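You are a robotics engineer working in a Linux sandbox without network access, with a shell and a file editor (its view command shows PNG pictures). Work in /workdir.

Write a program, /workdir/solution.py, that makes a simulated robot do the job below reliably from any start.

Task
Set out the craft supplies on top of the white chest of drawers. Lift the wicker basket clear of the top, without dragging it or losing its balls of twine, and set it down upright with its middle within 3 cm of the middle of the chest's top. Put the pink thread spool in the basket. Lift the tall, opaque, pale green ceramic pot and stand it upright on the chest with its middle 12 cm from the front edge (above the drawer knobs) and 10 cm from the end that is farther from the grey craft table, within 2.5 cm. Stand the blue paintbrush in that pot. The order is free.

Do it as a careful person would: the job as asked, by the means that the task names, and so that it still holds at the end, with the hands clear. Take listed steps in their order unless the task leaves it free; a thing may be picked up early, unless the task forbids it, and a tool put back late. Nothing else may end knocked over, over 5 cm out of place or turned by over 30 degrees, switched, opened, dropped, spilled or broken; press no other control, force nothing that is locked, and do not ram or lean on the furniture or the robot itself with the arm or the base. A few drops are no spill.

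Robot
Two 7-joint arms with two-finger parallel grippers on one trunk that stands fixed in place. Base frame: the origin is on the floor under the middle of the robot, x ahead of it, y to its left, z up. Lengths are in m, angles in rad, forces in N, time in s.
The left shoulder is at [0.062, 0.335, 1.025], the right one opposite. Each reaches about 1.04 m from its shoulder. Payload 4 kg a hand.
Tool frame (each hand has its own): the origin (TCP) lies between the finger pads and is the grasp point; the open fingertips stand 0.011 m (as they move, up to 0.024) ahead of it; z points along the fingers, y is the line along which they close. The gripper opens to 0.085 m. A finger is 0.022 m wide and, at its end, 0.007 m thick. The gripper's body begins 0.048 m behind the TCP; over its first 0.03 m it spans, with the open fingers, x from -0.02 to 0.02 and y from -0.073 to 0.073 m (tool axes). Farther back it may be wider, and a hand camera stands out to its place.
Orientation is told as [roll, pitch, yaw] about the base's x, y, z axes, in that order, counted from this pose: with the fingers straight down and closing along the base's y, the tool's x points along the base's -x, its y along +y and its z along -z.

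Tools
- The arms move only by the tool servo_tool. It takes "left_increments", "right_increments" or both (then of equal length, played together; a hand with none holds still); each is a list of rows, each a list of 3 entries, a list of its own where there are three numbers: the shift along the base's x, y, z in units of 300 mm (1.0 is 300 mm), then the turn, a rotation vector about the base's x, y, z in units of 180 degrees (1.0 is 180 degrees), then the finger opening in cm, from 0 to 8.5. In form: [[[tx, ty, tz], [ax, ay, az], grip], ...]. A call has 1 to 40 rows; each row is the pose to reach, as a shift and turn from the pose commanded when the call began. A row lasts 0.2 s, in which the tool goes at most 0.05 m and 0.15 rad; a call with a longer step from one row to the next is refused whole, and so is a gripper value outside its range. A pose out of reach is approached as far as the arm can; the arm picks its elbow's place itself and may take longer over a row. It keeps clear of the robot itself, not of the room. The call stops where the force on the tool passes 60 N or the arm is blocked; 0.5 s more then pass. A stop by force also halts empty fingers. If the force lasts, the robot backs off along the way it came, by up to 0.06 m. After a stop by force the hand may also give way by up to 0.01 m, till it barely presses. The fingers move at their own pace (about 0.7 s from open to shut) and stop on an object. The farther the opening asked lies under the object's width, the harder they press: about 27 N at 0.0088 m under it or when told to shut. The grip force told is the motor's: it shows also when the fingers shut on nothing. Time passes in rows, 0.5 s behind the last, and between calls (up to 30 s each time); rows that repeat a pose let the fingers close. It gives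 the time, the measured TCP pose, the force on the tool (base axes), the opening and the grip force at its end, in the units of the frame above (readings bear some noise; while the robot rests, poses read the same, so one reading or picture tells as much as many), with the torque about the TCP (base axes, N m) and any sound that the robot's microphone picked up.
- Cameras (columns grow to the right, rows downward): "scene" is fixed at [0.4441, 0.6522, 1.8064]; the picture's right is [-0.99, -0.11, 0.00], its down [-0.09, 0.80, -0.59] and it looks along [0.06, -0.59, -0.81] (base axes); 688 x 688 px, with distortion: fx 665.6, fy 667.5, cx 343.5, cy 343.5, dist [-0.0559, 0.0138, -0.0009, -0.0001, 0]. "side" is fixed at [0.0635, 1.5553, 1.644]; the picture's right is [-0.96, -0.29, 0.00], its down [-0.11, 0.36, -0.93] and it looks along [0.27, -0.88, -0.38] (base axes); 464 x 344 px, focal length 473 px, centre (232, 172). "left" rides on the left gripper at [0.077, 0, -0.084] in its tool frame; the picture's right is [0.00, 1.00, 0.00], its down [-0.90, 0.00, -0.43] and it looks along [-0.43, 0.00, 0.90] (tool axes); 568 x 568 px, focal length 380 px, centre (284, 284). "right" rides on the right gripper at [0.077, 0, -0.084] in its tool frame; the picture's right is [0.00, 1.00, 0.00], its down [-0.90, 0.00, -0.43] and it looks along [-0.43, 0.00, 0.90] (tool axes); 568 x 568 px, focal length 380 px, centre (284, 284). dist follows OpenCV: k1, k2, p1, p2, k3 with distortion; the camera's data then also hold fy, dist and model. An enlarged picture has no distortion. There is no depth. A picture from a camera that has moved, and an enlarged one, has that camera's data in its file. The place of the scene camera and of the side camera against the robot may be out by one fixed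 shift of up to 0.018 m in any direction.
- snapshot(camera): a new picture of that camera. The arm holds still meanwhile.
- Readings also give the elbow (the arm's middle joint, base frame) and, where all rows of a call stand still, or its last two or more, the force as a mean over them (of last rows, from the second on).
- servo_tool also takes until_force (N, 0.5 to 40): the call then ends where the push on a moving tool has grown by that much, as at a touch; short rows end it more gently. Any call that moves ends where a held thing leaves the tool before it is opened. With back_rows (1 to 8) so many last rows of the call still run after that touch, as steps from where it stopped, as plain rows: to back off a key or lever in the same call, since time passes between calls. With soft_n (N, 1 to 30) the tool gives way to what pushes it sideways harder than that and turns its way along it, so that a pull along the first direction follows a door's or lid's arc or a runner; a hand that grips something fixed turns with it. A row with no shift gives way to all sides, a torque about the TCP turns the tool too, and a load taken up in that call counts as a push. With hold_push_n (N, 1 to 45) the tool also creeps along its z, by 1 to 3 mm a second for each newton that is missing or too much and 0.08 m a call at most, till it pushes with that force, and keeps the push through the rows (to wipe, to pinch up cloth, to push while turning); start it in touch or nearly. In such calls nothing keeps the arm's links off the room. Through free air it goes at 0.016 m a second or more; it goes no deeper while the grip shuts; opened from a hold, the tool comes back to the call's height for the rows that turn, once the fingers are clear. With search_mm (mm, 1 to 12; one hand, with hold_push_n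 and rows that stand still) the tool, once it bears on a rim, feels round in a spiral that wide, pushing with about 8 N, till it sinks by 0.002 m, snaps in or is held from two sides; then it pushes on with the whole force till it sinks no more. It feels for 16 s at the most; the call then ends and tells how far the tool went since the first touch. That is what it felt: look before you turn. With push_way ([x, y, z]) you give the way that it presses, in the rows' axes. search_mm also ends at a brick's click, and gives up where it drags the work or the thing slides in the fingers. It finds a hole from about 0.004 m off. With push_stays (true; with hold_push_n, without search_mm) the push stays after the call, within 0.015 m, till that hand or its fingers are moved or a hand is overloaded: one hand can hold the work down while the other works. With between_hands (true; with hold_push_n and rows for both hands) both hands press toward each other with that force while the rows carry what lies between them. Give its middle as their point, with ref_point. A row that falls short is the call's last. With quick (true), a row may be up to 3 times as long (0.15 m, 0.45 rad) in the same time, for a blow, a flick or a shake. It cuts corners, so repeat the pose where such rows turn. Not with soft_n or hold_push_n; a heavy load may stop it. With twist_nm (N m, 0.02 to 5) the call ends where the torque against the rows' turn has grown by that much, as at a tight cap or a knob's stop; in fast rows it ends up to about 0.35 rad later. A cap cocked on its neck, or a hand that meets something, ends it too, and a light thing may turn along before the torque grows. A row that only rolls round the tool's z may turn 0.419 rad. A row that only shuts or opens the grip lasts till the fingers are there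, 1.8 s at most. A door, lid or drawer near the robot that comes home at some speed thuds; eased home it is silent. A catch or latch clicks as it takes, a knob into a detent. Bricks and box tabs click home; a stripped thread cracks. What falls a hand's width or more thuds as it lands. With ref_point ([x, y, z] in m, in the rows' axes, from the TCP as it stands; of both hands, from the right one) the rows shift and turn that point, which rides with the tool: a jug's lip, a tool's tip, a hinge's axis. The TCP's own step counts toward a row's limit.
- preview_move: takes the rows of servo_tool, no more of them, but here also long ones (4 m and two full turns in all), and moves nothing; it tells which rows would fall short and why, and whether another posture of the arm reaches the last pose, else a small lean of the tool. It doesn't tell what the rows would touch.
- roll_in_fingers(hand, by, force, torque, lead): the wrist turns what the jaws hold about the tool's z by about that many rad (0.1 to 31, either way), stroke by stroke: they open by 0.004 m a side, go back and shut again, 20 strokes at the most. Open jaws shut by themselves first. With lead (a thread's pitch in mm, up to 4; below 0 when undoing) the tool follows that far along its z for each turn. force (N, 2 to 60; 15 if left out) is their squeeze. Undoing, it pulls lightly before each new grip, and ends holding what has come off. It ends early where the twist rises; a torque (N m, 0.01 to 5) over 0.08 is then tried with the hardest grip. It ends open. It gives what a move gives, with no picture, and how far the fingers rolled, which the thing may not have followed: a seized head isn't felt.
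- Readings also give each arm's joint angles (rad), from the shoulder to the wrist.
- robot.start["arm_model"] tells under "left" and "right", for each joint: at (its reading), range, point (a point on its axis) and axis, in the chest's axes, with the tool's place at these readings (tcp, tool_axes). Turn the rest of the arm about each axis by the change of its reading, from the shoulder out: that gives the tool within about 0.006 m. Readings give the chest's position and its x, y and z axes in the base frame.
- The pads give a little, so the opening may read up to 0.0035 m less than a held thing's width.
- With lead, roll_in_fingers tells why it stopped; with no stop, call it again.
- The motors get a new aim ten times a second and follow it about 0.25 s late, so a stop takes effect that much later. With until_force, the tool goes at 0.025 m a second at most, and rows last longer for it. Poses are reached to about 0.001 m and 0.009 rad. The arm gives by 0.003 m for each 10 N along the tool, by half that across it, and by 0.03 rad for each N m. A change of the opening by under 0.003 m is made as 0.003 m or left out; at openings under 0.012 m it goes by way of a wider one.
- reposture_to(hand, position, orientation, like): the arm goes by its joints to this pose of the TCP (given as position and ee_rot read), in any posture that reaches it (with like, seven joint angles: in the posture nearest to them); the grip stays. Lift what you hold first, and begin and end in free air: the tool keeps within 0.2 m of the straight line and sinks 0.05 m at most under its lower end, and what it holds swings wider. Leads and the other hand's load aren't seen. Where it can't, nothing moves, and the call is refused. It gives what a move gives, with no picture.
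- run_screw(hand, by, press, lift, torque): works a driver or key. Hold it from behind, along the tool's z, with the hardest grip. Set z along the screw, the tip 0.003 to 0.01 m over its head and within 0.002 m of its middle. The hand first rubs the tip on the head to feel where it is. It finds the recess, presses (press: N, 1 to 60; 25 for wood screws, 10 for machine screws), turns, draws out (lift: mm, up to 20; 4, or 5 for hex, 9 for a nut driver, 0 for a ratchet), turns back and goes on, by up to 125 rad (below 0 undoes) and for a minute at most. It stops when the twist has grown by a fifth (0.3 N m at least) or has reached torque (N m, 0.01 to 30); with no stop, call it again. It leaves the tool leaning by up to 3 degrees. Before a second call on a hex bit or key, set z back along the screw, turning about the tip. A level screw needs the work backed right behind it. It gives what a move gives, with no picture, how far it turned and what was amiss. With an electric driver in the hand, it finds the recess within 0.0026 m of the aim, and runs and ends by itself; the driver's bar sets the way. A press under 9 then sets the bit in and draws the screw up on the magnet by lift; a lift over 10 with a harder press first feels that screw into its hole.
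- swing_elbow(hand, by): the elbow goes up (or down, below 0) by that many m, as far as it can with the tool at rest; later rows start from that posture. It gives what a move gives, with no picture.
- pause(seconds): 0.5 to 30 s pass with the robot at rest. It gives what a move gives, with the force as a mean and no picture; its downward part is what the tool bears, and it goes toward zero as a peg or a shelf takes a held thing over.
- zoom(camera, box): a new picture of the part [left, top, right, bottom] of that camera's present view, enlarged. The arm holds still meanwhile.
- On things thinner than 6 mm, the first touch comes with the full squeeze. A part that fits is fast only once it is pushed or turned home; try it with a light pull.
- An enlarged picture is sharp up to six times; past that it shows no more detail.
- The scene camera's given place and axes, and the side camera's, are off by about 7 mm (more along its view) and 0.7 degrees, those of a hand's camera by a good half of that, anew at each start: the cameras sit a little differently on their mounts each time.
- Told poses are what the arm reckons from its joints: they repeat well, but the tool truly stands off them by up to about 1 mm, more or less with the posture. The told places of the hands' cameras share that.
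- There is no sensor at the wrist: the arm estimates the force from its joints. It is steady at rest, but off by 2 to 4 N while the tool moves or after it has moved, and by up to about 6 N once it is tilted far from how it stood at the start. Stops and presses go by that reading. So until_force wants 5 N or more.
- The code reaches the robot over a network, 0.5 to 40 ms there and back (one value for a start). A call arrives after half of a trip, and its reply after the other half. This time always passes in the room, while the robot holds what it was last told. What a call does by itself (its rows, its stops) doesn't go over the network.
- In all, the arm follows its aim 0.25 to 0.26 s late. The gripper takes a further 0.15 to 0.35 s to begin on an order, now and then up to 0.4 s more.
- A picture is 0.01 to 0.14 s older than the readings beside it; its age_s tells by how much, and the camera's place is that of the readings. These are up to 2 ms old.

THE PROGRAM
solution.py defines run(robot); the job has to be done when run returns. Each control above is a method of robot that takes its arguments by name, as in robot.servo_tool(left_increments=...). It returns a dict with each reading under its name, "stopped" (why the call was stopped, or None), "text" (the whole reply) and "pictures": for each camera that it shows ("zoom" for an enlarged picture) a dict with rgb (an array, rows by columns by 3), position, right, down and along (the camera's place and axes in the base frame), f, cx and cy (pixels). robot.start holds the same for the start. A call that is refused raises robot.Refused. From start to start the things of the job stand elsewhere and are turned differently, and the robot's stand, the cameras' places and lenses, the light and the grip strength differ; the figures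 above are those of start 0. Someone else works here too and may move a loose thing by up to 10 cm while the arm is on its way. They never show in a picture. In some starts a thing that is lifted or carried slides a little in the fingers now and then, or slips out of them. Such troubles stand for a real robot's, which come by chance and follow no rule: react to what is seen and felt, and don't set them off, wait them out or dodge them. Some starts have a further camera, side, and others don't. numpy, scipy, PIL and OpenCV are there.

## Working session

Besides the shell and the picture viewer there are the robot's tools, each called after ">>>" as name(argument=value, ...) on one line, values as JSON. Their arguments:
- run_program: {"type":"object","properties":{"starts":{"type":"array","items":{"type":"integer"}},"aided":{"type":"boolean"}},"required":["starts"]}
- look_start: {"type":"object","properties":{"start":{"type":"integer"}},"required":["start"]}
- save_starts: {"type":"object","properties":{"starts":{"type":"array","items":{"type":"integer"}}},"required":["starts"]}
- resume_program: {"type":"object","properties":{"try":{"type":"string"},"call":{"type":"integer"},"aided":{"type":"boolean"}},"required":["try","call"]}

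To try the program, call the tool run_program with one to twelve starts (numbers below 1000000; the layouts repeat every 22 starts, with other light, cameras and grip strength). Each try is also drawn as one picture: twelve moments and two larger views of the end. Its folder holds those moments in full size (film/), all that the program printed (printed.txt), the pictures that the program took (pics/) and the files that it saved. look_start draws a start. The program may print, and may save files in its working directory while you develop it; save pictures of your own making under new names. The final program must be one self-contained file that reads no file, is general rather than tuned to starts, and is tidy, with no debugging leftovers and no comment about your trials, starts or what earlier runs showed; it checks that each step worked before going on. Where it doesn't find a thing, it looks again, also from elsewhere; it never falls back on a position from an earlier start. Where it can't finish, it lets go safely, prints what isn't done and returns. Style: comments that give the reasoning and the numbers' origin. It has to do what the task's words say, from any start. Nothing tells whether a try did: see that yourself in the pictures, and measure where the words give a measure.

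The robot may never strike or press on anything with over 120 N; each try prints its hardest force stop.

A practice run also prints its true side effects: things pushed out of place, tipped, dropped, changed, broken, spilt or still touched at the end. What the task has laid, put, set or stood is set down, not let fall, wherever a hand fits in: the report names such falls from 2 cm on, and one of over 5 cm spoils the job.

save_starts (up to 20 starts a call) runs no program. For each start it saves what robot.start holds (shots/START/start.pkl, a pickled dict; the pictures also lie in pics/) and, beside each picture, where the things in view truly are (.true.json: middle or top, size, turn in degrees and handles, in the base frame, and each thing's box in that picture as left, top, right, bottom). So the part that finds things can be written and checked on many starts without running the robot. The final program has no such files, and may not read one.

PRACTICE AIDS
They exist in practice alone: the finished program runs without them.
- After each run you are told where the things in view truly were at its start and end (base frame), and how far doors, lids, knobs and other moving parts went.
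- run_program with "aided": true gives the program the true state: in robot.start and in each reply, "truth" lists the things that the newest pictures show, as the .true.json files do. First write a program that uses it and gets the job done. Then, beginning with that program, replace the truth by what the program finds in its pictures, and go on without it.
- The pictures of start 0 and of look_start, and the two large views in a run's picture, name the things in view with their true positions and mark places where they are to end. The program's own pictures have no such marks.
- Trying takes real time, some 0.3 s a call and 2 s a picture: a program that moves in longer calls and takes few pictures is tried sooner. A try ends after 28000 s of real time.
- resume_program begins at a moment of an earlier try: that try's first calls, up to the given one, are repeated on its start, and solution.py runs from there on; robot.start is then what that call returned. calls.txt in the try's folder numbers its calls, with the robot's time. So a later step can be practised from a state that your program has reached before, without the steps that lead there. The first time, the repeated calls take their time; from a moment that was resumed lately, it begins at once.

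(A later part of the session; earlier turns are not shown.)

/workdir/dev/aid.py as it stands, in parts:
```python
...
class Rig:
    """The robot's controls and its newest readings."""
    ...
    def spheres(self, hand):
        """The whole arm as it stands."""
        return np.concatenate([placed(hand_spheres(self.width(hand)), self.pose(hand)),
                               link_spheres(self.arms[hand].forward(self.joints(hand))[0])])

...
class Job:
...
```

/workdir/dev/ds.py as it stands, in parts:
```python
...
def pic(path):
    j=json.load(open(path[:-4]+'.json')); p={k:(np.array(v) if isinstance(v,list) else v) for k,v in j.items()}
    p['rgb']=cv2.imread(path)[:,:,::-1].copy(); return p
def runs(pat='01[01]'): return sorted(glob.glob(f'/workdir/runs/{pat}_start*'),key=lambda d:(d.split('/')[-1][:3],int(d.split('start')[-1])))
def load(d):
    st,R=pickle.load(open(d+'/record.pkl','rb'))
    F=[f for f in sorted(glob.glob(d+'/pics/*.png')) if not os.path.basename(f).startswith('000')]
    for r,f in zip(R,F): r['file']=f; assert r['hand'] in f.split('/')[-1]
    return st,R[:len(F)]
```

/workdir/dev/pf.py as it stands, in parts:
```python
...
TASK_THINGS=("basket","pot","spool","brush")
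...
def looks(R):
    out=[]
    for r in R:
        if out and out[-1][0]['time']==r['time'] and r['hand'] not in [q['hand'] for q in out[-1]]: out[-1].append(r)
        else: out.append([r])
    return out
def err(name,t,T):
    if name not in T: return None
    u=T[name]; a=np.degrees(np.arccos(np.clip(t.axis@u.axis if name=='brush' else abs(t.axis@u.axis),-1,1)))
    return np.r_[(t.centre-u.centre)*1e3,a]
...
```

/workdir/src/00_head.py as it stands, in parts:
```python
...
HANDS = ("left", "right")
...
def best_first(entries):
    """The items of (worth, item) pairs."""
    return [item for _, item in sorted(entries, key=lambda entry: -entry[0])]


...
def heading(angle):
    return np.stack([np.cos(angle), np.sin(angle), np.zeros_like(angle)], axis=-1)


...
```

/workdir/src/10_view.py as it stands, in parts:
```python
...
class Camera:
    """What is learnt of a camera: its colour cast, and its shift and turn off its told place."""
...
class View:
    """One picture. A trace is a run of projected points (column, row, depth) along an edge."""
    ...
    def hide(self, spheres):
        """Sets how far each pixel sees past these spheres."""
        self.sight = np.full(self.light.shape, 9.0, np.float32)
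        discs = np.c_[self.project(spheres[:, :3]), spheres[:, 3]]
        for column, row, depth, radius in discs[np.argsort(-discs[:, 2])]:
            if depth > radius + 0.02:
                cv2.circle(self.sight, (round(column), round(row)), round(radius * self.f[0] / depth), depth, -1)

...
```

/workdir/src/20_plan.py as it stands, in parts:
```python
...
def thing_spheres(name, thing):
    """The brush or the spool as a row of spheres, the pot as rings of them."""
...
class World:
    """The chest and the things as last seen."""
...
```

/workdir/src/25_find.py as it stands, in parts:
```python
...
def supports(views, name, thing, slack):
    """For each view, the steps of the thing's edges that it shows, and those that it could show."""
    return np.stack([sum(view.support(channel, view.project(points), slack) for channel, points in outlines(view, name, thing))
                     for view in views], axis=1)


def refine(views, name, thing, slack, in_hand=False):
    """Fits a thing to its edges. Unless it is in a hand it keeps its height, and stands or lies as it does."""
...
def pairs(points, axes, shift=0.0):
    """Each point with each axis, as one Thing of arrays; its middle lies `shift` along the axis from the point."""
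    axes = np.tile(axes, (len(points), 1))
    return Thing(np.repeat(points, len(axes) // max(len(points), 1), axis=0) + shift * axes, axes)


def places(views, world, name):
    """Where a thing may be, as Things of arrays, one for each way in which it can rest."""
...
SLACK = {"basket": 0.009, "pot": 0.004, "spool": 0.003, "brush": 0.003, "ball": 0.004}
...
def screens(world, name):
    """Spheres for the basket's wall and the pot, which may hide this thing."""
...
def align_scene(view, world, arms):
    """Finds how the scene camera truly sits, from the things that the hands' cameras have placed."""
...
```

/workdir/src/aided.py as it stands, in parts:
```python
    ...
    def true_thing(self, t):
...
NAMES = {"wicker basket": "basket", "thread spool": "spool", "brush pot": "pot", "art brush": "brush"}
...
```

```bash
cd /workdir; cat dev/fake.py; sleep 420; cat dev/pf.log; ls -la dev/rows.pkl; pgrep -f pf.py
```

```text
"""Kinematic stand-in for the robot, to test the planner on many layouts."""
import sys,os,time; sys.path.insert(0,'/workdir/dev')
os.environ['OMP_NUM_THREADS']='1'; os.environ['OPENBLAS_NUM_THREADS']='1'
from aid import *; import aid
from tr import truth,start
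if os.environ.get('PK'):
    x,tl=eval(os.environ['PK']); aid.PARK.update({hand: camera_pose(np.array([x, side * 0.28, 1.49]), -side * 0.2, tl) for hand, side in zip(HANDS, (1, -1))})
KEY={v:k for k,v in NAMES.items()}
WIDTH={'spool':.0277,'pot':.073,'brush':.009,'basket':.008}
class Fake:
    class Refused(Exception): pass
    def __init__(s,n,seed=0):
        st=start(n); T=truth(n); s.t=0; rng=np.random.default_rng(abs(seed)*100+n+5000*(seed<0))
        s.start={k:v for k,v in st.items() if k!='pictures'}; s.start['truth']=list(T.values())
        s.rig=Rig(s); s.q={h:s.rig.joints(h) for h in HANDS}; s.p={h:s.rig.pose(h) for h in HANDS}; s.w={h:OPEN for h in HANDS}
        s.world=World(); s.world.chest=Thing(np.array(T['chest of drawers top']['top']),heading(0))
        s.T=s.world.things; s.T.update({NAMES[k]:Job.true_thing(None,t) for k,t in T.items() if k in NAMES}); s.held={}
        s.moved=None
        if seed<0:
            name=['spool','spool','brush','pot'][(-seed-1)%4]; b=s.T['basket']
            for _ in range(2000):
                ax=heading(rng.uniform(0,6.3)); r=CYLINDERS[name][0]
                if name=='spool': c=to_base(b,[rng.uniform(-.18,-.1),rng.uniform(-.25,.2),r])
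                else: c=to_base(s.world.chest,[rng.uniform(-.2,.1),rng.uniform(-.36,.1 if name=='brush' else .3),r])
                new=Thing(c,ax); sp=thing_spheres(name,new)
                if s.world.over_top(c,.02) and s.world.clearance(sp,(name,),None)>-.002 and (basket_wall_offset(sp[:,:3],b)[0]).min()>0:
                    s.T[name]=new; s.moved=(name,np.round(to_local(s.world.chest,c)[:2],3).tolist(),round(float(np.degrees(bearing(ax)))),round(float(s.world.clearance(sp,(name,),None)),3)); break
        if seed>0:
            name=rng.choice(['basket','pot','spool','brush','brush'])
            for _ in range(200):
                t=s.T[name]; new=Thing(t.centre+heading(rng.uniform(0,6.3))*rng.uniform(.03,.1),turn(UP*rng.normal()*(.1 if name=='basket' else .2))@t.axis)
                if name=='basket':
                    c=to_base(new,[(x*.124,y*.18,0) for x in(-1,1) for y in(-1,1)]); l=to_local(s.world.chest,c)
                    ok=l[:,0].max()<.225 and np.abs(l[:,1]).max()<.46 and all((basket_wall_offset(thing_spheres(k,s.T[k])[:,:3]*[1,1,0]+[0,0,1],new)[0]-thing_spheres(k,s.T[k])[:,3]).min()>.015 for k in CYLINDERS)
                else:
                    sp=thing_spheres(name,new)
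                    ok=s.world.over_top(new.centre,.03) and s.world.clearance(sp,(name,),None)>.012 and (basket_wall_offset(sp[:,:3]*[1,1,0]+[0,0,1],s.T['basket'])[0]-sp[:,3]).min()>.012
                if ok: s.T[name]=new; s.moved=(str(name),np.round(to_local(s.world.chest,new.centre)[:2],3).tolist(),round(float(np.degrees(bearing(new.axis))))); break
    def reply(s,stopped=None):
        r={'time':round(s.t,1),'stopped':stopped}
        for h in HANDS:
            r[h+'_position']=s.p[h][0]; r[h+'_ee_rot']=Rotation.from_matrix(s.p[h][1]@DOWN_POSE).as_euler('xyz'); r[h+'_joint angles']=s.q[h]; r[h+'_gripper_width']=s.w[h]; r[h+'_wrist_force']=[0,0,0]
        return r
    def snapshot(s,camera):
        r=s.reply(); r['truth']=[]
        for n,t in s.T.items():
            tilt=np.degrees(np.arcsin(t.axis[2])) if n=='brush' else 0 if n=='basket' or standing(t) else 90
            r['truth'].append(dict(name=KEY[n],centre=t.centre.round(4).tolist(),yaw=round(np.degrees(bearing(t.axis))-90*(n!='brush'),1),tilt=tilt))
        return r
    def reposture_to(s,hand,position,orientation,like):
        A=s.rig.arms[hand]; g=[]; dev=0; low=9; p0=s.p[hand][0]; p1=np.array(position)
        for u in np.linspace(0,1,20):
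            pts,_,tcp,tool=A.forward(s.q[hand]+(np.array(like)-s.q[hand])*u)
            g.append(s.world.clearance(np.concatenate([link_spheres(pts),placed(hand_spheres(OPEN),(tcp,tool))])))
            d=p1-p0; dev=max(dev,np.linalg.norm(tcp-p0-d*np.clip((tcp-p0)@d/max(d@d,1e-9),0,1))); low=min(low,tcp[2]-min(p0[2],p1[2]))
        if dev>.2 or low<-.05: print('FAKE refused',hand); raise s.Refused()
        if min(g)<.02: print(f'   FAKE: reposture gap {min(g):.3f} dev {dev:.3f} low {low:.3f}',s.q[hand].round(2))
        s.q[hand]=np.array(like); s.p[hand]=(p1,Rotation.from_euler('xyz',orientation).as_matrix()@DOWN_POSE); s.w[hand]=OPEN; s.t+=3; return s.reply()
    def servo_tool(s,left_increments=None,right_increments=None,until_force=None):
        rows={h:r for h,r in zip(HANDS,(left_increments,right_increments)) if r}; stopped=None
        for h,R in rows.items():
            p0=s.p[h]
            down=until_force and h in s.held and R[-1][0][2]<0 and len(R)<40
            for sh,ro,g in R:
                pose=(p0[0]+np.array(sh)*.3,turn(np.array(ro)*np.pi)@p0[1])
                assert np.linalg.norm(pose[0]-s.p[h][0])<.05 and np.linalg.norm(turn_between(s.p[h][1],pose[1]))<.15
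                if down and pose[0][2]<p0[0][2]+R[-1][0][2]*.3+.0115: stopped='touch'; break
                got=s.rig.arms[h].follow(s.q[h],pose)
                if got is None: print('   FAKE: unreachable',h,pose[0].round(3),s.q[h].round(2)); stopped='short'; break
                s.q[h],s.p[h]=got[0],pose; P=got[1]; sp=P[5]-P[1]
                if s.t>20: s.sw=max(getattr(s,'sw',0),np.degrees(np.arccos(min(1,unit(np.cross(sp,P[3]-P[1]))@unit(np.cross(sp,UP))))))
            g=R[-1][2]/100
            if g==0 and h not in s.held:
                n=min(s.T,key=lambda n:thing_distance(s.p[h][0]+.015*s.p[h][1][:,2],n,s.T[n])+(.02 if n=='brush' and s.T[n].axis[2]>.5 else 0))
                s.held[h]=(n,{k:(clamped if k==n!='basket' else lambda x:x)(in_hand(s.T[k],s.p[h])) for k in s.world.riders(n)})
            if h in s.held:
                n,c=s.held[h]; s.T.update({k:from_hand(v,s.p[h]) for k,v in c.items()})
                if g>0:
                    del s.held[h]
                    if n=='basket': s.T[n]=Thing(np.r_[s.T[n].centre[:2],TOP],heading(bearing(s.T[n].axis)))
                    if n=='brush' and s.T[n].axis[2]>.7:
                        a=heading(bearing(s.T[n].axis)); ax=.87*UP+.493*a; s.T[n]=Thing(s.T['pot'].centre-.048*UP-.029*a+ax*.1125,ax)
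                    elif n=='brush': s.T[n]=Thing(np.r_[s.T[n].centre[:2],.865],heading(bearing(s.T[n].axis)))
                    elif n!='basket': s.T[n]=Thing(s.T[n].centre-.0005*UP,UP if standing(s.T[n]) else heading(bearing(s.T[n].axis)))
            s.w[h]=(.043 if s.held[h][0]=='spool' and abs(s.held[h][1]['spool'].axis[1])>.7 else WIDTH[s.held[h][0]]) if h in s.held else g
        s.t+=.2*len(R)+.5
        return s.reply(stopped)
def one(a):
    n,seed=a; L=[]
    Job.log=lambda self,*a:L.append(' '.join(map(str,a))); np.set_printoptions(precision=3,suppress=True,linewidth=200)
    f=Fake(n,seed); t=time.process_time(); job=Job(f); Job.record=[]
    import io,contextlib; buf=io.StringIO()
    with contextlib.redirect_stdout(buf): undone=job.work()
    steps=[l.split()[1][:2]+l.split()[2][0]+'E'*('0.066' in l)+'>'+l.split()[-1][:2] if l.startswith('grasp') else l.split()[-1][2:5] if l.startswith('berth') else 'ba' if l.startswith('basket') else '<'+l[:8]+l[-22:]*l.startswith('NOWAY')+l[8:44]*l.startswith('SETB')+'>' for l in L if l.startswith(('grasp','berth','basket','SETBACK','NOWAY'))]
    return f"{n} {seed} {f.moved} undone={undone} t={f.t:.0f} cpu={time.process_time()-t:.0f} sw={f.sw:.0f} {' '.join(steps[:24])} {buf.getvalue()[:200] if 'FAKE' in buf.getvalue() else ''}",L
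if __name__=='__main__':
    from multiprocessing import Pool
    ns=eval(sys.argv[1]); seeds=eval(sys.argv[2]); jobs=[(n,s) for s in seeds for n in ns]
    with Pool(2) as P:
        for r,L in P.imap(one,jobs):
            print(r,flush=True)
            if len(jobs)==1: print('\n'.join(l for l in L if not l.startswith('look')))
-rw-r--r-- 1 agent agent 1103068 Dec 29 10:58 dev/rows.pkl
```

```bash
cd /workdir; cat > dev/an.py <<'E'
import sys,pickle,numpy as np,collections
from collections import namedtuple
Thing=namedtuple('Thing','centre axis')
np.set_printoptions(precision=1,suppress=True,linewidth=220)
rows=pickle.load(open(sys.argv[1],'rb'))
G=collections.defaultdict(list)
for r in rows: G[(r['name'],r['tag'])].append(r)
for key in sorted(G):
    R=G[key]
    if key[0]=='scene':
        print(key,len(R),np.round([r['shown'][0]/r['sight'][0] for r in R],2).tolist()); continue
    good=[r for r in R if r['err'] is not None and np.linalg.norm(r['err'][:3])<8 and r['err'][3]<12]
    bad=[r for r in R if r['shown'] is not None and not any(r is g for g in good)]
    none=[r for r in R if r['shown'] is None]
    def sh(r): return r['shown'].sum()/max(r['sight'].sum(),1)
    s=f"{key} n={len(R)} good={len(good)} bad={len(bad)} none={len(none)}"
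    if good:
        E=np.abs([r['err'] for r in good]); S=np.array([sh(r) for r in good]); N=np.array([r['shown'].sum() for r in good])
        s+=f" err95={np.percentile(E,95,axis=0)} max={E.max(0)} share min/5/50={S.min():.2f}/{np.percentile(S,5):.2f}/{np.median(S):.2f} shown min/50={N.min():.0f}/{np.median(N):.0f} t={np.mean([r['t'] for r in R]):.2f}"
    if bad: s+=f" | bad share max={max(sh(r) for r in bad):.2f} shown max={max(r['shown'].sum() for r in bad):.0f}"
    print(s)
E
python dev/an.py dev/rows.pkl; (python dev/pf.py "01[012]" dev/rows2.pkl > dev/pf.log 2>&1 &)
```

```text
('ball', 'survey') n=472 good=472 bad=0 none=0 err95=[1.8 3.9 0.  0. ] max=[3.3 6.7 0.  0. ] share min/5/50=0.52/0.59/0.68 shown min/50=39/64 t=0.00
('ball', 'survey0') n=60 good=60 bad=0 none=0 err95=[2.6 4.  0.  0. ] max=[3.5 4.8 0.  0. ] share min/5/50=0.59/0.61/0.68 shown min/50=22/41 t=0.00
('ball5', 'survey') n=118 good=0 bad=118 none=0 | bad share max=0.28 shown max=27
('ball5', 'survey0') n=15 good=0 bad=15 none=0 | bad share max=0.28 shown max=17
('basket', 'above basket') n=13 good=4 bad=9 none=0 err95=[0.4 0.4 0.  0.7] max=[0.4 0.4 0.  0.8] share min/5/50=0.76/0.77/0.84 shown min/50=59/64 t=0.30 | bad share max=0.45 shown max=41
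('basket', 'above pot') n=12 good=12 bad=0 none=0 err95=[2.2 3.  0.  0.7] max=[2.4 5.  0.  0.9] share min/5/50=0.77/0.81/0.89 shown min/50=67/72 t=0.75
('basket', 'above top') n=13 good=13 bad=0 none=0 err95=[1.9 3.4 0.  0.5] max=[2.3 5.2 0.  0.6] share min/5/50=0.77/0.83/0.90 shown min/50=61/72 t=0.60
('basket', 'confirm basket') n=36 good=34 bad=2 none=0 err95=[2.1 2.1 0.  0.6] max=[3.4 3.4 0.  0.7] share min/5/50=0.63/0.70/0.80 shown min/50=57/94 t=0.65 | bad share max=0.40 shown max=48
('basket', 'confirm brush') n=60 good=60 bad=0 none=0 err95=[1.9 2.8 0.  0.5] max=[2.4 5.6 0.  0.9] share min/5/50=0.73/0.74/0.87 shown min/50=64/72 t=0.57
('basket', 'confirm pot') n=45 good=45 bad=0 none=0 err95=[1.4 5.1 0.  0.5] max=[2.2 5.3 0.  0.5] share min/5/50=0.75/0.79/0.87 shown min/50=72/86 t=0.60
('basket', 'confirm spool') n=172 good=172 bad=0 none=0 err95=[1.7 2.8 0.  0.5] max=[2.5 5.2 0.  0.6] share min/5/50=0.74/0.80/0.85 shown min/50=59/71 t=0.57
('basket', 'survey') n=118 good=118 bad=0 none=0 err95=[1.8 2.7 0.  0.5] max=[2.4 6.1 0.  0.5] share min/5/50=0.77/0.80/0.83 shown min/50=154/163 t=1.11
('basket', 'survey0') n=15 good=15 bad=0 none=0 err95=[1.9 3.2 0.  0.4] max=[2.2 5.2 0.  0.5] share min/5/50=0.75/0.77/0.80 shown min/50=87/91 t=0.74
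('brush', 'above basket') n=13 good=7 bad=6 none=0 err95=[3.6 2.7 0.  2.1] max=[3.7 3.  0.  2.5] share min/5/50=0.54/0.55/0.63 shown min/50=15/22 t=0.38 | bad share max=0.61 shown max=15
('brush', 'above top') n=13 good=13 bad=0 none=0 err95=[4.2 3.8 0.  2.1] max=[5.4 5.4 0.  2.5] share min/5/50=0.34/0.38/0.54 shown min/50=20/28 t=0.57
('brush', 'confirm basket') n=36 good=10 bad=26 none=0 err95=[4.7 3.3 6.2 7.1] max=[ 5.3  3.7  6.3 10. ] share min/5/50=0.43/0.44/0.68 shown min/50=6/20 t=0.32 | bad share max=0.72 shown max=23
('brush', 'confirm brush') n=60 good=60 bad=0 none=0 err95=[2.6 2.2 0.  0.8] max=[2.9 3.9 0.  1.6] share min/5/50=0.45/0.50/0.64 shown min/50=34/56 t=0.54
('brush', 'confirm pot') n=45 good=45 bad=0 none=0 err95=[3.5 5.1 0.  2.1] max=[3.6 5.5 0.  2.4] share min/5/50=0.53/0.54/0.63 shown min/50=24/29 t=0.56
('brush', 'confirm spool') n=172 good=143 bad=29 none=0 err95=[3.4 3.2 0.  1.2] max=[4.3 5.3 0.  2.3] share min/5/50=0.41/0.53/0.64 shown min/50=18/34 t=0.48 | bad share max=0.87 shown max=18
('brush', 'survey') n=118 good=116 bad=2 none=0 err95=[3.4 2.7 4.9 2.9] max=[4.4 5.4 5.6 5.4] share min/5/50=0.44/0.51/0.62 shown min/50=26/84 t=0.77 | bad share max=0.69 shown max=42
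('brush', 'survey0') n=15 good=15 bad=0 none=0 err95=[3.7 3.6 0.  0.8] max=[4.  5.4 0.  0.9] share min/5/50=0.41/0.45/0.60 shown min/50=25/55 t=0.54
('pot', 'above basket') n=13 good=13 bad=0 none=0 err95=[2.8 2.9 0.  0. ] max=[3.2 3.4 0.  0. ] share min/5/50=0.34/0.36/0.41 shown min/50=12/15 t=0.08
('pot', 'above pot') n=12 good=12 bad=0 none=0 err95=[2.4 2.9 0.  0. ] max=[2.9 3.6 0.  0. ] share min/5/50=0.26/0.29/0.34 shown min/50=14/23 t=0.11
('pot', 'confirm basket') n=36 good=18 bad=18 none=0 err95=[3.4 5.6 0.  0. ] max=[3.8 5.8 0.  0. ] share min/5/50=0.29/0.30/0.33 shown min/50=8/11 t=0.10 | bad share max=0.35 shown max=7
('pot', 'confirm brush') n=60 good=48 bad=12 none=0 err95=[2.4 4.6 0.  0. ] max=[4.  5.3 0.  0. ] share min/5/50=0.24/0.30/0.41 shown min/50=6/15 t=0.08 | bad share max=0.22 shown max=7
('pot', 'confirm pot') n=45 good=45 bad=0 none=0 err95=[1.8 1.4 0.  0. ] max=[3.5 6.3 0.  0. ] share min/5/50=0.31/0.39/0.53 shown min/50=16/37 t=0.08
('pot', 'confirm spool') n=172 good=172 bad=0 none=0 err95=[2.4 3.3 0.  0. ] max=[5.5 5.5 0.  0. ] share min/5/50=0.30/0.37/0.42 shown min/50=12/15 t=0.07
('pot', 'survey') n=118 good=118 bad=0 none=0 err95=[3.  2.5 0.  0. ] max=[4.2 4.  0.  0. ] share min/5/50=0.31/0.34/0.45 shown min/50=23/32 t=0.11
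('pot', 'survey0') n=15 good=15 bad=0 none=0 err95=[3.6 2.  0.  0. ] max=[3.8 3.3 0.  0. ] share min/5/50=0.41/0.43/0.46 shown min/50=15/16 t=0.07
('scene', 'align') 15 [0.6, 0.61, 0.56, 0.58, 0.59, 0.6, 0.55, 0.62, 0.59, 0.59, 0.61, 0.58, 0.59, 0.6, 0.6]
('spool', 'above pot') n=12 good=5 bad=4 none=3 err95=[2.8 4.2 0.5 0. ] max=[3.  4.3 0.5 0. ] share min/5/50=0.43/0.44/0.47 shown min/50=16/17 t=0.18 | bad share max=0.47 shown max=18
('spool', 'above top') n=13 good=7 bad=2 none=4 err95=[3.2 4.  0.5 0. ] max=[3.3 4.3 0.5 0. ] share min/5/50=0.44/0.44/0.48 shown min/50=16/18 t=0.13 | bad share max=0.47 shown max=18
('spool', 'confirm basket') n=36 good=35 bad=1 none=0 err95=[1.7 2.  0.5 0. ] max=[1.9 2.3 0.5 0. ] share min/5/50=0.29/0.30/0.46 shown min/50=18/24 t=0.36 | bad share max=0.27 shown max=18
('spool', 'confirm brush') n=60 good=40 bad=5 none=15 err95=[3.3 7.2 0.5 3.6] max=[ 3.3  7.3  0.5 11.9] share min/5/50=0.36/0.40/0.48 shown min/50=16/19 t=0.13 | bad share max=0.48 shown max=18
('spool', 'confirm pot') n=45 good=30 bad=3 none=12 err95=[3.5 7.5 0.5 0. ] max=[3.6 7.5 0.5 0. ] share min/5/50=0.24/0.34/0.44 shown min/50=14/18 t=0.14 | bad share max=0.47 shown max=18
('spool', 'confirm spool') n=172 good=172 bad=0 none=0 err95=[1.4 1.1 0.5 1.2] max=[1.8 1.5 0.5 1.5] share min/5/50=0.29/0.42/0.49 shown min/50=22/37 t=0.17
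('spool', 'survey') n=118 good=118 bad=0 none=0 err95=[3.6 2.8 0.5 1.4] max=[4.2 5.8 0.5 4.1] share min/5/50=0.41/0.44/0.50 shown min/50=32/51 t=0.26
('spool', 'survey0') n=15 good=14 bad=1 none=0 err95=[1.7 2.2 0.5 0. ] max=[1.8 3.5 0.5 0. ] share min/5/50=0.47/0.48/0.60 shown min/50=22/45 t=0.15 | bad share max=0.16 shown max=9
```

```bash
cd /workdir; cat > dev/an2.py <<'E'
import sys,pickle,numpy as np,collections
from collections import namedtuple
Thing=namedtuple('Thing','centre axis')
np.set_printoptions(precision=1,suppress=True,linewidth=220)
rows=pickle.load(open(sys.argv[1],'rb'))
for r in rows:
    if eval(sys.argv[2],dict(r,np=np,e=np.linalg.norm(r['err'][:3]) if r['err'] is not None else 999,a=r['err'][3] if r['err'] is not None else 0)):
        print(r['d'][-13:],r['k'],r['tag'],r['name'],r['cams'],r['err'],r['shown'],r['sight'],None if r.get('true') is None else np.round(r['true'].centre,3).tolist())
E
python dev/an2.py dev/rows.pkl "(e>8 or a>12) and name in ('basket','brush','spool','pot') and (tag.startswith('survey') or tag.endswith(name))"; echo; python dev/an2.py dev/rows.pkl "(e>8 or a>12) and name=='spool' and shown is not None" | head -20
```

```text
s/013_start23 16 above basket basket ['left', 'scene'] [ 93.8 -12.9   0.   11.4] [5.9 9.9] [27. 65.] [0.84, 0.265, 0.86]
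s/014_start25 4 above basket basket ['left', 'scene'] [-0.1 42.   0.   0.1] [ 8.3 29.5] [25. 65.] [0.79, 0.234, 0.86]
s/014_start26 4 above basket basket ['left', 'scene'] [ -0.1 -79.1   0.    0.4] [ 4.9 19.4] [13. 59.] [0.84, 0.242, 0.86]
s/014_start29 7 above basket basket ['left', 'scene'] [ 0.  63.4  0.   0. ] [ 8.6 26.6] [21. 65.] [0.84, 0.16, 0.86]
s/014_start30 4 above basket basket ['left', 'scene'] [ 1.3 43.4  0.   0.2] [ 8.2 28.8] [21. 62.] [0.79, 0.171, 0.86]
s/014_start30 17 confirm basket basket ['left', 'right', 'scene'] [46.  -5.4  0.   5.6] [11.3  4.7 17.3] [19. 21. 62.] [0.79, 0.171, 0.86]
s/014_start31 4 above basket basket ['left', 'scene'] [  -1.1 -105.3    0.     0.5] [ 2.7 15.4] [11. 55.] [0.84, 0.263, 0.86]
s/014_start32 4 above basket basket ['left', 'scene'] [-0.  68.5  0.   0. ] [ 7.3 19.9] [24. 57.] [0.79, 0.24, 0.86]
s/014_start33 0 survey0 spool ['left', 'right'] [17.9 -2.7  0.5  0. ] [8.7 0. ] [38. 16.] [0.497, 0.234, 0.881]
s/014_start33 4 above basket basket ['left', 'scene'] [ 0.4 27.7  0.   0.3] [ 8.1 24.5] [25. 57.] [0.79, 0.265, 0.86]
s/014_start35 4 above basket basket ['left', 'scene'] [ 0.  25.   0.   0.3] [11.2 29.7] [23. 68.] [0.79, 0.164, 0.86]
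s/014_start35 19 survey brush ['left', 'right', 'scene'] [-1.7 -0.1  2.4 35. ] [ 0.  23.1 18.4] [ 0. 32. 29.] [0.622, -0.319, 0.964]
s/014_start35 21 confirm basket basket ['left', 'right', 'scene'] [-8.7 -3.6  0.   4.9] [ 1.1 15.5 31.3] [26. 26. 68.] [0.79, 0.164, 0.86]
s/014_start35 23 survey brush ['left', 'right', 'scene'] [-1.7 -0.   2.4 35.1] [ 0.  23.5 18.4] [ 0. 32. 29.] [0.622, -0.319, 0.964]

s/013_start22 7 confirm brush spool ['right', 'scene'] [-1.3 -2.3  0.  16.9] [-0.  13.5] [ 2. 38.] [0.55, 0.004, 0.874]
s/013_start22 11 confirm brush spool ['right', 'scene'] [-1.5 -2.3  0.  18.5] [ 0.  13.6] [ 0. 38.] [0.55, 0.004, 0.874]
s/014_start25 14 above pot spool ['left', 'right', 'scene'] [-313.  -409.4   -7.5    0. ] [8.1 0.  0. ] [38.  0. 38.] [0.84, 0.348, 0.889]
s/014_start31 12 above top spool ['left', 'scene'] [-7.3  6.4 42.5  0. ] [ 0.  16.7] [ 0. 38.] [0.905, 0.379, 0.889]
s/014_start31 17 above pot spool ['left', 'right', 'scene'] [-7.4  6.1 42.5  0. ] [ 0.  0. 17.] [ 0.  0. 38.] [0.905, 0.379, 0.889]
s/014_start32 7 confirm pot spool ['left', 'scene'] [ -47.7 -138.9    0.5    0. ] [9.7 6.2] [38. 38.] [0.84, 0.354, 0.889]
s/014_start32 17 above pot spool ['left', 'right', 'scene'] [-8.8 12.6 42.5  0. ] [ 0.  0. 14.] [ 0.  0. 38.] [0.84, 0.354, 0.889]
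s/014_start33 0 survey0 spool ['left', 'right'] [17.9 -2.7  0.5  0. ] [8.7 0. ] [38. 16.] [0.497, 0.234, 0.881]
s/014_start33 7 confirm pot spool ['left', 'scene'] [-9.2  8.  42.5  0. ] [ 0.  17.9] [ 0. 38.] [0.839, 0.379, 0.889]
s/014_start33 8 confirm pot spool ['left', 'scene'] [-9.1  8.  42.5  0. ] [ 0.  17.8] [ 0. 38.] [0.839, 0.379, 0.889]
s/014_start33 9 above top spool ['left', 'scene'] [-9.2  8.1 42.5  0. ] [ 0.  17.9] [ 0. 38.] [0.839, 0.379, 0.889]
s/014_start33 11 confirm brush spool ['right', 'scene'] [-9.1  7.8 42.5  0. ] [ 0.  18.4] [ 0. 38.] [0.839, 0.379, 0.889]
s/014_start33 12 confirm brush spool ['right', 'scene'] [-9.1  8.  42.5  0. ] [ 0.  18.1] [ 0. 38.] [0.839, 0.379, 0.889]
s/014_start33 13 confirm brush spool ['right', 'scene'] [-9.1  7.9 42.5  0. ] [ 0.  18.3] [ 0. 38.] [0.839, 0.379, 0.889]
s/014_start35 22 confirm basket spool ['left', 'right', 'scene'] [ 26.8 -18.5  35.   90. ] [11.   0.   7.1] [34.  0. 32.] [0.855, 0.273, 0.889]
s/014_start36 14 above pot spool ['left', 'right', 'scene'] [-5.8  7.8 42.5  0. ] [ 0.   0.  17.9] [ 0.  0. 38.] [0.79, 0.352, 0.889]
```

```bash
cd /workdir; while pgrep -f dev/pf.py >/dev/null; do sleep 5; done; cat dev/pf.log; python dev/an.py dev/rows2.pkl | grep -E "survey|\('(\w+)', '(confirm|above) \1"; python dev/an2.py dev/rows2.pkl "(e>8 or a>12) and name in ('basket','brush','spool','pot') and (tag.startswith('survey') or tag=='confirm '+name)"
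```

```text
('ball', 'survey') n=520 good=520 bad=0 none=0 err95=[3.3 2.3 0.  0. ] max=[4.2 3.3 0.  0. ] share min/5/50=0.50/0.57/0.67 shown min/50=17/41 t=0.00
('ball5', 'survey') n=130 good=0 bad=130 none=0 | bad share max=0.34 shown max=19
('basket', 'above basket') n=20 good=0 bad=20 none=0 | bad share max=0.53 shown max=14
('basket', 'confirm basket') n=63 good=8 bad=55 none=0 err95=[1.8 1.3 0.  0.4] max=[1.9 1.4 0.  0.4] share min/5/50=0.53/0.57/0.79 shown min/50=39/57 t=0.27 | bad share max=0.48 shown max=34
('basket', 'survey') n=130 good=130 bad=0 none=0 err95=[2.6 3.  0.  0.3] max=[3.4 3.3 0.  0.4] share min/5/50=0.75/0.76/0.80 shown min/50=82/93 t=0.80
('brush', 'confirm brush') n=85 good=85 bad=0 none=0 err95=[2.4 2.6 0.  0.7] max=[2.6 6.  1.  2.4] share min/5/50=0.40/0.53/0.87 shown min/50=11/38 t=0.25
('brush', 'survey') n=130 good=123 bad=7 none=0 err95=[4.3 3.8 6.1 3.4] max=[5.4 4.3 7.5 6.4] share min/5/50=0.41/0.45/0.60 shown min/50=17/45 t=0.46 | bad share max=0.80 shown max=27
('pot', 'above pot') n=22 good=22 bad=0 none=0 err95=[1.2 3.2 0.  0. ] max=[1.3 5.5 0.  0. ] share min/5/50=0.27/0.28/0.34 shown min/50=14/16 t=0.07
('pot', 'confirm pot') n=73 good=72 bad=1 none=0 err95=[2.8 1.5 0.  0. ] max=[3.9 2.8 0.  0. ] share min/5/50=0.42/0.48/0.67 shown min/50=10/24 t=0.04 | bad share max=0.58 shown max=21
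('pot', 'survey') n=130 good=130 bad=0 none=0 err95=[4.3 2.2 0.  0. ] max=[5.9 3.4 0.  0. ] share min/5/50=0.31/0.37/0.45 shown min/50=12/16 t=0.07
('spool', 'confirm spool') n=91 good=68 bad=2 none=21 err95=[1.7 1.4 0.5 0. ] max=[2.5 4.4 0.5 0. ] share min/5/50=0.31/0.32/0.42 shown min/50=12/16 t=0.07 | bad share max=0.06 shown max=1
('spool', 'survey') n=130 good=115 bad=9 none=6 err95=[4.7 2.4 0.5 2.2] max=[5.8 2.9 0.5 5.9] share min/5/50=0.31/0.35/0.54 shown min/50=16/36 t=0.17 | bad share max=0.55 shown max=28
ns/010_start1 24 survey brush ['left', 'right'] [-2.3  2.  10.2  1.1] [ 0.  27.2] [ 0. 34.] [0.678, -0.302, 0.963]
ns/010_start1 26 confirm basket basket ['left', 'right'] [  35.5 -205.3    0.    16.7] [-0.3 10.1] [10. 30.] [0.84, 0.265, 0.86]
ns/010_start1 27 confirm basket basket ['left', 'right'] [ -0.3 -75.2   0.    2.8] [5.  7.6] [11. 20.] [0.84, 0.265, 0.86]
ns/010_start1 29 survey brush ['left', 'right'] [-1.8  1.9 10.2  0.7] [ 0.  27.3] [ 0. 34.] [0.678, -0.302, 0.963]
ns/010_start2 10 survey spool ['left', 'right'] [-27.9  -7.3  42.5   0. ] [18.9  0. ] [38.  0.] [0.845, 0.375, 0.889]
ns/010_start2 17 confirm basket basket ['left', 'right'] [  1.1 -67.1   0.    0.8] [4.  7.8] [22. 27.] [0.79, 0.261, 0.86]
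ns/010_start2 18 confirm basket basket ['left', 'right'] [  0.9 -89.3   0.    2.1] [1.7 5.3] [13. 13.] [0.79, 0.261, 0.86]
ns/010_start3 1 confirm spool spool ['left'] None None None [0.561, 0.235, 0.881]
ns/010_start3 2 confirm spool spool ['left'] [168.4  30.3  -7.   90. ] [1.2] [20.] [0.516, 0.159, 0.881]
ns/010_start3 4 confirm spool spool ['left'] None None None [0.516, 0.159, 0.881]
ns/010_start3 5 confirm spool spool ['left'] None None None [0.516, 0.159, 0.881]
ns/010_start4 16 confirm basket basket ['left', 'right'] [76.4  3.6  0.   2.8] [ 8.6 10.6] [37. 28.] [0.84, 0.242, 0.86]
ns/010_start4 17 confirm basket basket ['left', 'right'] [  12.2 -223.2    0.     7.7] [-0.1 16.2] [11. 29.] [0.84, 0.242, 0.86]
ns/010_start4 18 confirm basket basket ['left', 'right'] [ 33.7 -90.8   0.   11.4] [5.1 1.2] [11.  4.] [0.84, 0.242, 0.86]
ns/010_start5 2 confirm spool spool ['left'] [  18.4 -151.4    0.5    0. ] [-0.2] [8.] [0.623, 0.24, 0.881]
ns/010_start5 20 confirm basket basket ['left', 'right'] [ 2.4 38.4  0.   0.2] [15.9 10.5] [41. 33.] [0.79, 0.251, 0.86]
ns/010_start5 21 confirm basket basket ['left', 'right'] [  3.2 -66.    0.    0.2] [5.2 7.9] [20. 27.] [0.79, 0.251, 0.86]
ns/010_start5 22 confirm basket basket ['left', 'right'] [ 19.2 -77.8   0.   41.4] [6.1 2.2] [24. 10.] [0.79, 0.251, 0.86]
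ns/010_start6 20 survey brush ['left', 'right'] [0.2 0.2 8.3 3.9] [ 0.  20.5] [ 0. 32.] [0.556, -0.324, 0.963]
ns/010_start6 21 confirm basket basket ['left', 'right'] [  2.7 -79.2   0.    0.1] [ 4.1 13. ] [25. 41.] [0.74, 0.172, 0.86]
ns/010_start6 22 confirm basket basket ['left', 'right'] [ 32.7 135.2   0.   27.1] [-0.1  6.8] [ 2. 27.] [0.74, 0.172, 0.86]
ns/010_start6 23 confirm basket basket ['left', 'right'] [-14.6 131.8   0.    4.8] [4.9 3.7] [ 5. 13.] [0.74, 0.172, 0.86]
ns/010_start6 25 survey brush ['left', 'right'] [ 0.3 -0.8  8.3  5.1] [ 0.  21.8] [ 0. 33.] [0.556, -0.324, 0.963]
ns/010_start7 2 confirm spool spool ['left'] None None None [0.571, 0.005, 0.881]
ns/010_start7 16 confirm basket basket ['left', 'right'] [ 9.9 -5.   0.   4.8] [10.1 19.1] [34. 37.] [0.84, 0.16, 0.86]
ns/010_start7 17 confirm basket basket ['left', 'right'] [  0.6 -58.    0.    0.3] [7.2 7.5] [24. 26.] [0.84, 0.16, 0.86]
ns/010_start7 18 confirm basket basket ['left', 'right'] [ -0.9 116.4   0.   11.5] [4.  3.1] [11. 13.] [0.84, 0.16, 0.86]
ns/010_start8 1 confirm spool spool ['left'] None None None [0.55, 0.082, 0.881]
ns/010_start8 2 confirm spool spool ['left'] None None None [0.55, 0.082, 0.881]
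ns/010_start8 16 confirm basket basket ['left', 'right'] [  1.9 106.2   0.    0.8] [12.8  4.8] [47. 24.] [0.79, 0.171, 0.86]
ns/010_start8 17 confirm basket basket ['left', 'right'] [  11.6 -222.5    0.     3.6] [0.4 9.4] [16. 16.] [0.79, 0.171, 0.86]
ns/010_start8 18 confirm basket basket ['left', 'right'] [  9.8 -87.8   0.   33.8] [6.5 0.6] [28.  9.] [0.79, 0.171, 0.86]
ns/010_start9 19 confirm basket basket ['left', 'right'] [ 1.9 -7.8  0.   4.9] [8.3 9.8] [35. 38.] [0.84, 0.263, 0.86]
ns/010_start9 20 confirm basket basket ['left', 'right'] [  1.3 -71.3   0.    0.2] [5.5 8.8] [17. 31.] [0.84, 0.263, 0.86]
ns/010_start9 21 confirm basket basket ['left', 'right'] [  1.2 -77.    0.    0.2] [4.2 6.7] [ 9. 21.] [0.84, 0.263, 0.86]
s/010_start10 1 confirm spool spool ['left'] None None None [0.531, 0.0, 0.881]
s/010_start10 2 confirm spool spool ['left'] None None None [0.531, 0.0, 0.881]
s/010_start10 16 confirm basket basket ['left', 'right'] [10.7 -2.9  0.   4.3] [13.4 20.8] [35. 37.] [0.79, 0.24, 0.86]
s/010_start10 17 confirm basket basket ['left', 'right'] [  1.7 -57.4   0.    0.1] [6.3 7.4] [25. 27.] [0.79, 0.24, 0.86]
s/010_start10 18 confirm basket basket ['left', 'right'] [  1.7 -79.9   0.    0.4] [3.7 5.8] [12. 13.] [0.79, 0.24, 0.86]
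s/010_start11 1 confirm spool spool ['left'] None None None [0.497, 0.234, 0.881]
s/010_start11 8 survey spool ['left', 'right'] [15.   7.5  7.5 90. ] [14.2  1.1] [38.  7.] [0.815, 0.355, 0.882]
s/010_start11 13 survey spool ['left', 'right'] [ 38.2 -15.6   7.5  90. ] [11.5  5.8] [38. 30.] [0.815, 0.355, 0.882]
s/010_start11 18 survey spool ['left', 'right'] [15.5  7.1  7.5 90. ] [12.3  0. ] [38.  1.] [0.815, 0.355, 0.882]
s/010_start11 19 confirm basket basket ['left', 'right'] [31.9  2.5  0.   1. ] [13.8 14. ] [37. 36.] [0.79, 0.265, 0.86]
s/010_start11 20 confirm basket basket ['left', 'right'] [ -0.1 -83.7   0.    0.7] [4.4 7.5] [18. 30.] [0.79, 0.265, 0.86]
s/010_start11 21 confirm basket basket ['left', 'right'] [  0.9 -90.3   0.    2.5] [3.  5.2] [13. 12.] [0.79, 0.265, 0.86]
s/010_start12 20 confirm basket basket ['left', 'right'] [  1.  -73.7   0.    0.5] [6.1 6.6] [20. 26.] [0.79, 0.272, 0.86]
s/010_start12 21 confirm basket basket ['left', 'right'] [ -42.6 -202.1    0.    24.9] [-0.7  3.8] [ 6. 13.] [0.79, 0.272, 0.86]
ns/011_start3 1 confirm spool spool ['left'] None None None [0.561, 0.235, 0.881]
ns/011_start3 2 confirm spool spool ['left'] None None None [0.561, 0.235, 0.881]
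ns/011_start3 17 confirm basket basket ['left', 'right'] [  19.9 -214.4    0.     8.7] [-0.2  5.4] [18. 13.] [0.79, 0.234, 0.86]
ns/011_start3 18 confirm basket basket ['left', 'right'] [   1.1 -116.6    0.    31.5] [4.7 2.9] [24.  7.] [0.79, 0.234, 0.86]
ns/011_start3 19 survey spool ['left', 'right'] [ 3.2  0.2  0.  14.8] [17.2 10.9] [38. 38.] [0.744, 0.077, 0.882]
ns/011_start3 19 survey brush ['left', 'right'] [0.5 0.6 8.8 5.3] [ 0.  25.6] [ 0. 34.] [0.627, -0.309, 0.963]
s/011_start13 1 confirm spool spool ['left'] None None None [0.553, 0.028, 0.881]
s/011_start13 2 confirm spool spool ['left'] None None None [0.553, 0.028, 0.881]
s/011_start13 21 confirm basket basket ['left', 'right'] [17.4 -9.   0.   8.6] [ 7.3 14.9] [27. 36.] [0.79, 0.164, 0.86]
s/011_start13 22 confirm basket basket ['left', 'right'] [  0.2 115.    0.    1. ] [7.8 3.4] [12. 17.] [0.79, 0.164, 0.86]
s/011_start13 23 confirm basket basket ['left', 'right'] [ 29.4 140.8   0.   23.9] [0. 8.] [ 0. 24.] [0.79, 0.164, 0.86]
s/011_start14 1 confirm spool spool ['left'] None None None [0.452, 0.095, 0.881]
s/011_start14 5 survey spool ['left', 'right'] [-24.8  -5.3  42.5   0. ] [19.3  0. ] [38.  0.] [0.79, 0.353, 0.889]
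s/011_start14 10 survey spool ['left', 'right'] [-24.9  -5.   42.5   0. ] [18.9  0. ] [38.  0.] [0.79, 0.353, 0.889]
s/011_start14 15 survey spool ['left', 'right'] [-24.8  -5.1  42.5   0. ] [20.9  0. ] [38.  0.] [0.79, 0.353, 0.889]
s/011_start14 15 survey brush ['left', 'right'] [-25.7   1.2   8.1  55.6] [ 0.  14.5] [ 0. 31.] [0.578, -0.298, 0.963]
s/011_start14 16 confirm basket basket ['left', 'right'] [ 0.5 40.1  0.   0.5] [17.9  7.7] [41. 32.] [0.74, 0.243, 0.86]
s/011_start14 17 confirm basket basket ['left', 'right'] [   6.9 -223.     0.     3.9] [0.9 6.1] [13. 12.] [0.74, 0.243, 0.86]
s/011_start14 18 confirm basket basket ['left', 'right'] [ 58.2 -85.5   0.   42. ] [4.6 1.4] [22.  6.] [0.74, 0.243, 0.86]
s/011_start14 19 survey brush ['left', 'right'] [-29.6   1.2  14.1  35.9] [ 0.  14.6] [ 0. 32.] [0.578, -0.298, 0.963]
s/011_start15 6 confirm pot pot ['left'] [ -6.5 -11.8  -0.    0. ] [21.] [36.] [0.639, 0.294, 0.915]
s/011_start15 19 confirm basket basket ['left', 'right'] [  0.7 -76.7   0.    0.6] [7.3 8.8] [17. 30.] [0.84, 0.261, 0.86]
s/011_start15 20 confirm basket basket ['left', 'right'] [  0.4 -83.7   0.    0.2] [4.1 5.9] [12. 17.] [0.84, 0.261, 0.86]
s/011_start16 17 confirm basket basket ['left', 'right'] [  2.  114.    0.    0.3] [7.7 4.9] [20. 15.] [0.84, 0.163, 0.86]
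s/011_start16 18 confirm basket basket ['left', 'right'] [ -0.8 120.3   0.    9.3] [4.4 5. ] [12. 12.] [0.84, 0.163, 0.86]
s/011_start17 18 confirm basket basket ['left', 'right'] [14.9 -3.3  0.   6.9] [ 7.5 18. ] [30. 37.] [0.79, 0.161, 0.86]
s/011_start17 19 confirm basket basket ['left', 'right'] [   6.2 -221.5    0.     4. ] [ 0.6 15.9] [12. 25.] [0.79, 0.161, 0.86]
s/011_start17 20 confirm basket basket ['left', 'right'] [ 34.7 141.6   0.   22. ] [0.  6.8] [ 0. 24.] [0.79, 0.161, 0.86]
s/011_start18 1 confirm spool spool ['left'] None None None [0.544, 0.098, 0.881]
s/011_start18 2 confirm spool spool ['left'] None None None [0.544, 0.098, 0.881]
s/011_start18 22 confirm basket basket ['left', 'right'] [  1.4 -81.6   0.    0.2] [3.5 6.6] [15. 26.] [0.79, 0.175, 0.86]
s/011_start18 23 confirm basket basket ['left', 'right'] [  1.6 134.7   0.    2.1] [3.  4.1] [ 3. 12.] [0.79, 0.175, 0.86]
s/011_start19 16 confirm basket basket ['left', 'right'] [ 0.9 41.4  0.   0. ] [17.2  6. ] [41. 31.] [0.79, 0.236, 0.86]
s/011_start19 17 confirm basket basket ['left', 'right'] [  0.7 -62.7   0.    0.5] [5.1 7.6] [20. 25.] [0.79, 0.236, 0.86]
s/011_start19 18 confirm basket basket ['left', 'right'] [ 19.5 -88.7   0.   34.1] [6.3 2.2] [27.  7.] [0.79, 0.236, 0.86]
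s/011_start20 4 survey spool ['left', 'right'] None None None [-0.945, 0.487, 0.014]
s/011_start20 9 survey spool ['left', 'right'] None None None [-0.945, 0.487, 0.014]
s/011_start20 11 survey spool ['left', 'right'] None None None [-0.945, 0.487, 0.014]
s/011_start20 16 survey spool ['left', 'right'] None None None [-0.945, 0.487, 0.014]
s/011_start20 21 survey spool ['left', 'right'] None None None [-0.945, 0.487, 0.014]
s/011_start20 23 confirm basket basket ['left', 'right'] [  52.1 -212.2    0.    11.8] [-0.5 12.9] [14. 31.] [0.84, 0.157, 0.86]
s/011_start20 24 confirm basket basket ['left', 'right'] [  2.  125.8   0.    1.1] [5.8 3.5] [11. 14.] [0.84, 0.157, 0.86]
s/011_start20 25 survey spool ['left', 'right'] None None None [-0.945, 0.487, 0.014]
s/011_start21 16 confirm basket basket ['left', 'right'] [17.7 -9.3  0.   8.3] [ 2.9 15.6] [24. 36.] [0.74, 0.169, 0.86]
s/011_start21 17 confirm basket basket ['left', 'right'] [ -3.4 113.3   0.    5.4] [3.  1.7] [ 8. 17.] [0.74, 0.169, 0.86]
s/011_start21 18 confirm basket basket ['left', 'right'] [-16.7 132.2   0.    2.8] [2.  5.1] [ 2. 13.] [0.74, 0.169, 0.86]
ns/012_start3 1 confirm spool spool ['left'] None None None [0.561, 0.235, 0.881]
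ns/012_start3 4 confirm spool spool ['left'] None None None [0.578, 0.159, 0.881]
ns/012_start3 5 confirm spool spool ['left'] None None None [0.578, 0.159, 0.881]
s/012_start11 0 survey spool ['left', 'right'] [17.9 -2.4  0.5  0. ] [8.4 1. ] [38. 20.] [0.497, 0.234, 0.881]
s/012_start11 2 confirm spool spool ['left'] None None None [0.497, 0.234, 0.881]
s/012_start15 5 confirm spool spool ['left'] None None None [0.68, 0.036, 0.881]
```

```bash
cd /workdir; cat > dev/pg.py <<'E'
"""Evidence of true and of absent things, with the earlier place as a candidate."""
import sys; sys.argv_=sys.argv; sys.path.insert(0,'/workdir/dev')
src=open('/workdir/dev/pf.py').read().split('def one(')[0]; exec(src)
def cands(views,name,options):
    out=[]
    for k,o in enumerate(options):
        if len(o.centre):
            b=supports(views,name,o,SLACK[name])[0].sum(axis=0).argmax()
            t=refine(views,name,Thing(o.centre[b],o.axis[b]),SLACK[name]); sh,si=supports(views,name,t,SLACK[name]/2)
            out.append((k,t,sh,si))
    return out
def one(d):
    st,R=load(d); rng=np.random.default_rng(1)
    class Rb: start=st
    rig=Rig(Rb); c,a,C=pickle.load(open(d+'/cal.pkl','rb')); cams={}
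    for k,(w,f) in C.items(): cams[k]=Camera(); cams[k].white,cams[k].fix=w,f
    W=World(); W.chest=Thing(c,a); rows=[]
    for k,L in enumerate(looks(R)):
        rig.state=L[0]['state']; arms=np.concatenate([rig.spheres(h) for h in HANDS]); tag=L[0]['tag']
        views=[View(pic(r['file']),cams[r['hand']]) for r in L]
        T={aid.NAMES[t['name']]:aid.Job.true_thing(None,t) for r in L for t in r['truth'] if t['name'] in aid.NAMES}
        old=dict(W.things)
        if tag=='survey': W.things.clear(); old={}
        for name in TASK_THINGS:
            if name in L[0]['holding'].values() or name not in T: continue
            if tag!='survey' and not tag.endswith(name) and (name=='basket' or k%2): continue
            for v in views: v.hide(np.concatenate([arms,screens(W,name)]))
            if k==0 and len(views)==3: use=views[:2]
            else: use=views
            prior=[pairs(old[name].centre[None],old[name].axis)] if name in old else []
            C=cands(use,name,[*prior,*places(use,W,name)])
            rows.append(dict(d=d,k=k,tag=tag,name=name,absent=False,prior=bool(prior),c=[(i,err(name,t,T),sh,si) for i,t,sh,si in C]))
            ok=[(sh.sum(),t) for i,t,sh,si in C if np.linalg.norm(err(name,t,T)[:3])<12]
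            W.things[name]=best_first(ok)[0] if ok else T[name]
            if k==0 and name=='brush' and len(views)==3: align_scene(views[2],W,arms)
            if name!='basket' and k and (k%3==0):
                S=thing_spheres(name,T[name])+[0,0,0,.02]
                for v in views: v.hide(np.concatenate([arms,screens(W,name),S]))
                u=Thing(T[name].centre+heading(rng.uniform(0,6.3))*.08,T[name].axis)
                C=cands(use,name,[pairs(u.centre[None],u.axis),*places(use,W,name)])
                rows.append(dict(d=d,k=k,tag=tag,name=name,absent=True,prior=True,c=[(i,err(name,t,T),sh,si) for i,t,sh,si in C]))
    return rows
if __name__=='__main__':
    from multiprocessing import Pool
    rows=[]
    with Pool(2) as P:
        for r in P.imap(one,runs(sys.argv[1])): rows+=r
    pickle.dump(rows,open(sys.argv[2],'wb'))
E
time python dev/pg.py "01[1-4]" dev/rows3.pkl
```

```text
real	6m0.334s
user	11m7.918s
sys	0m37.010s
```

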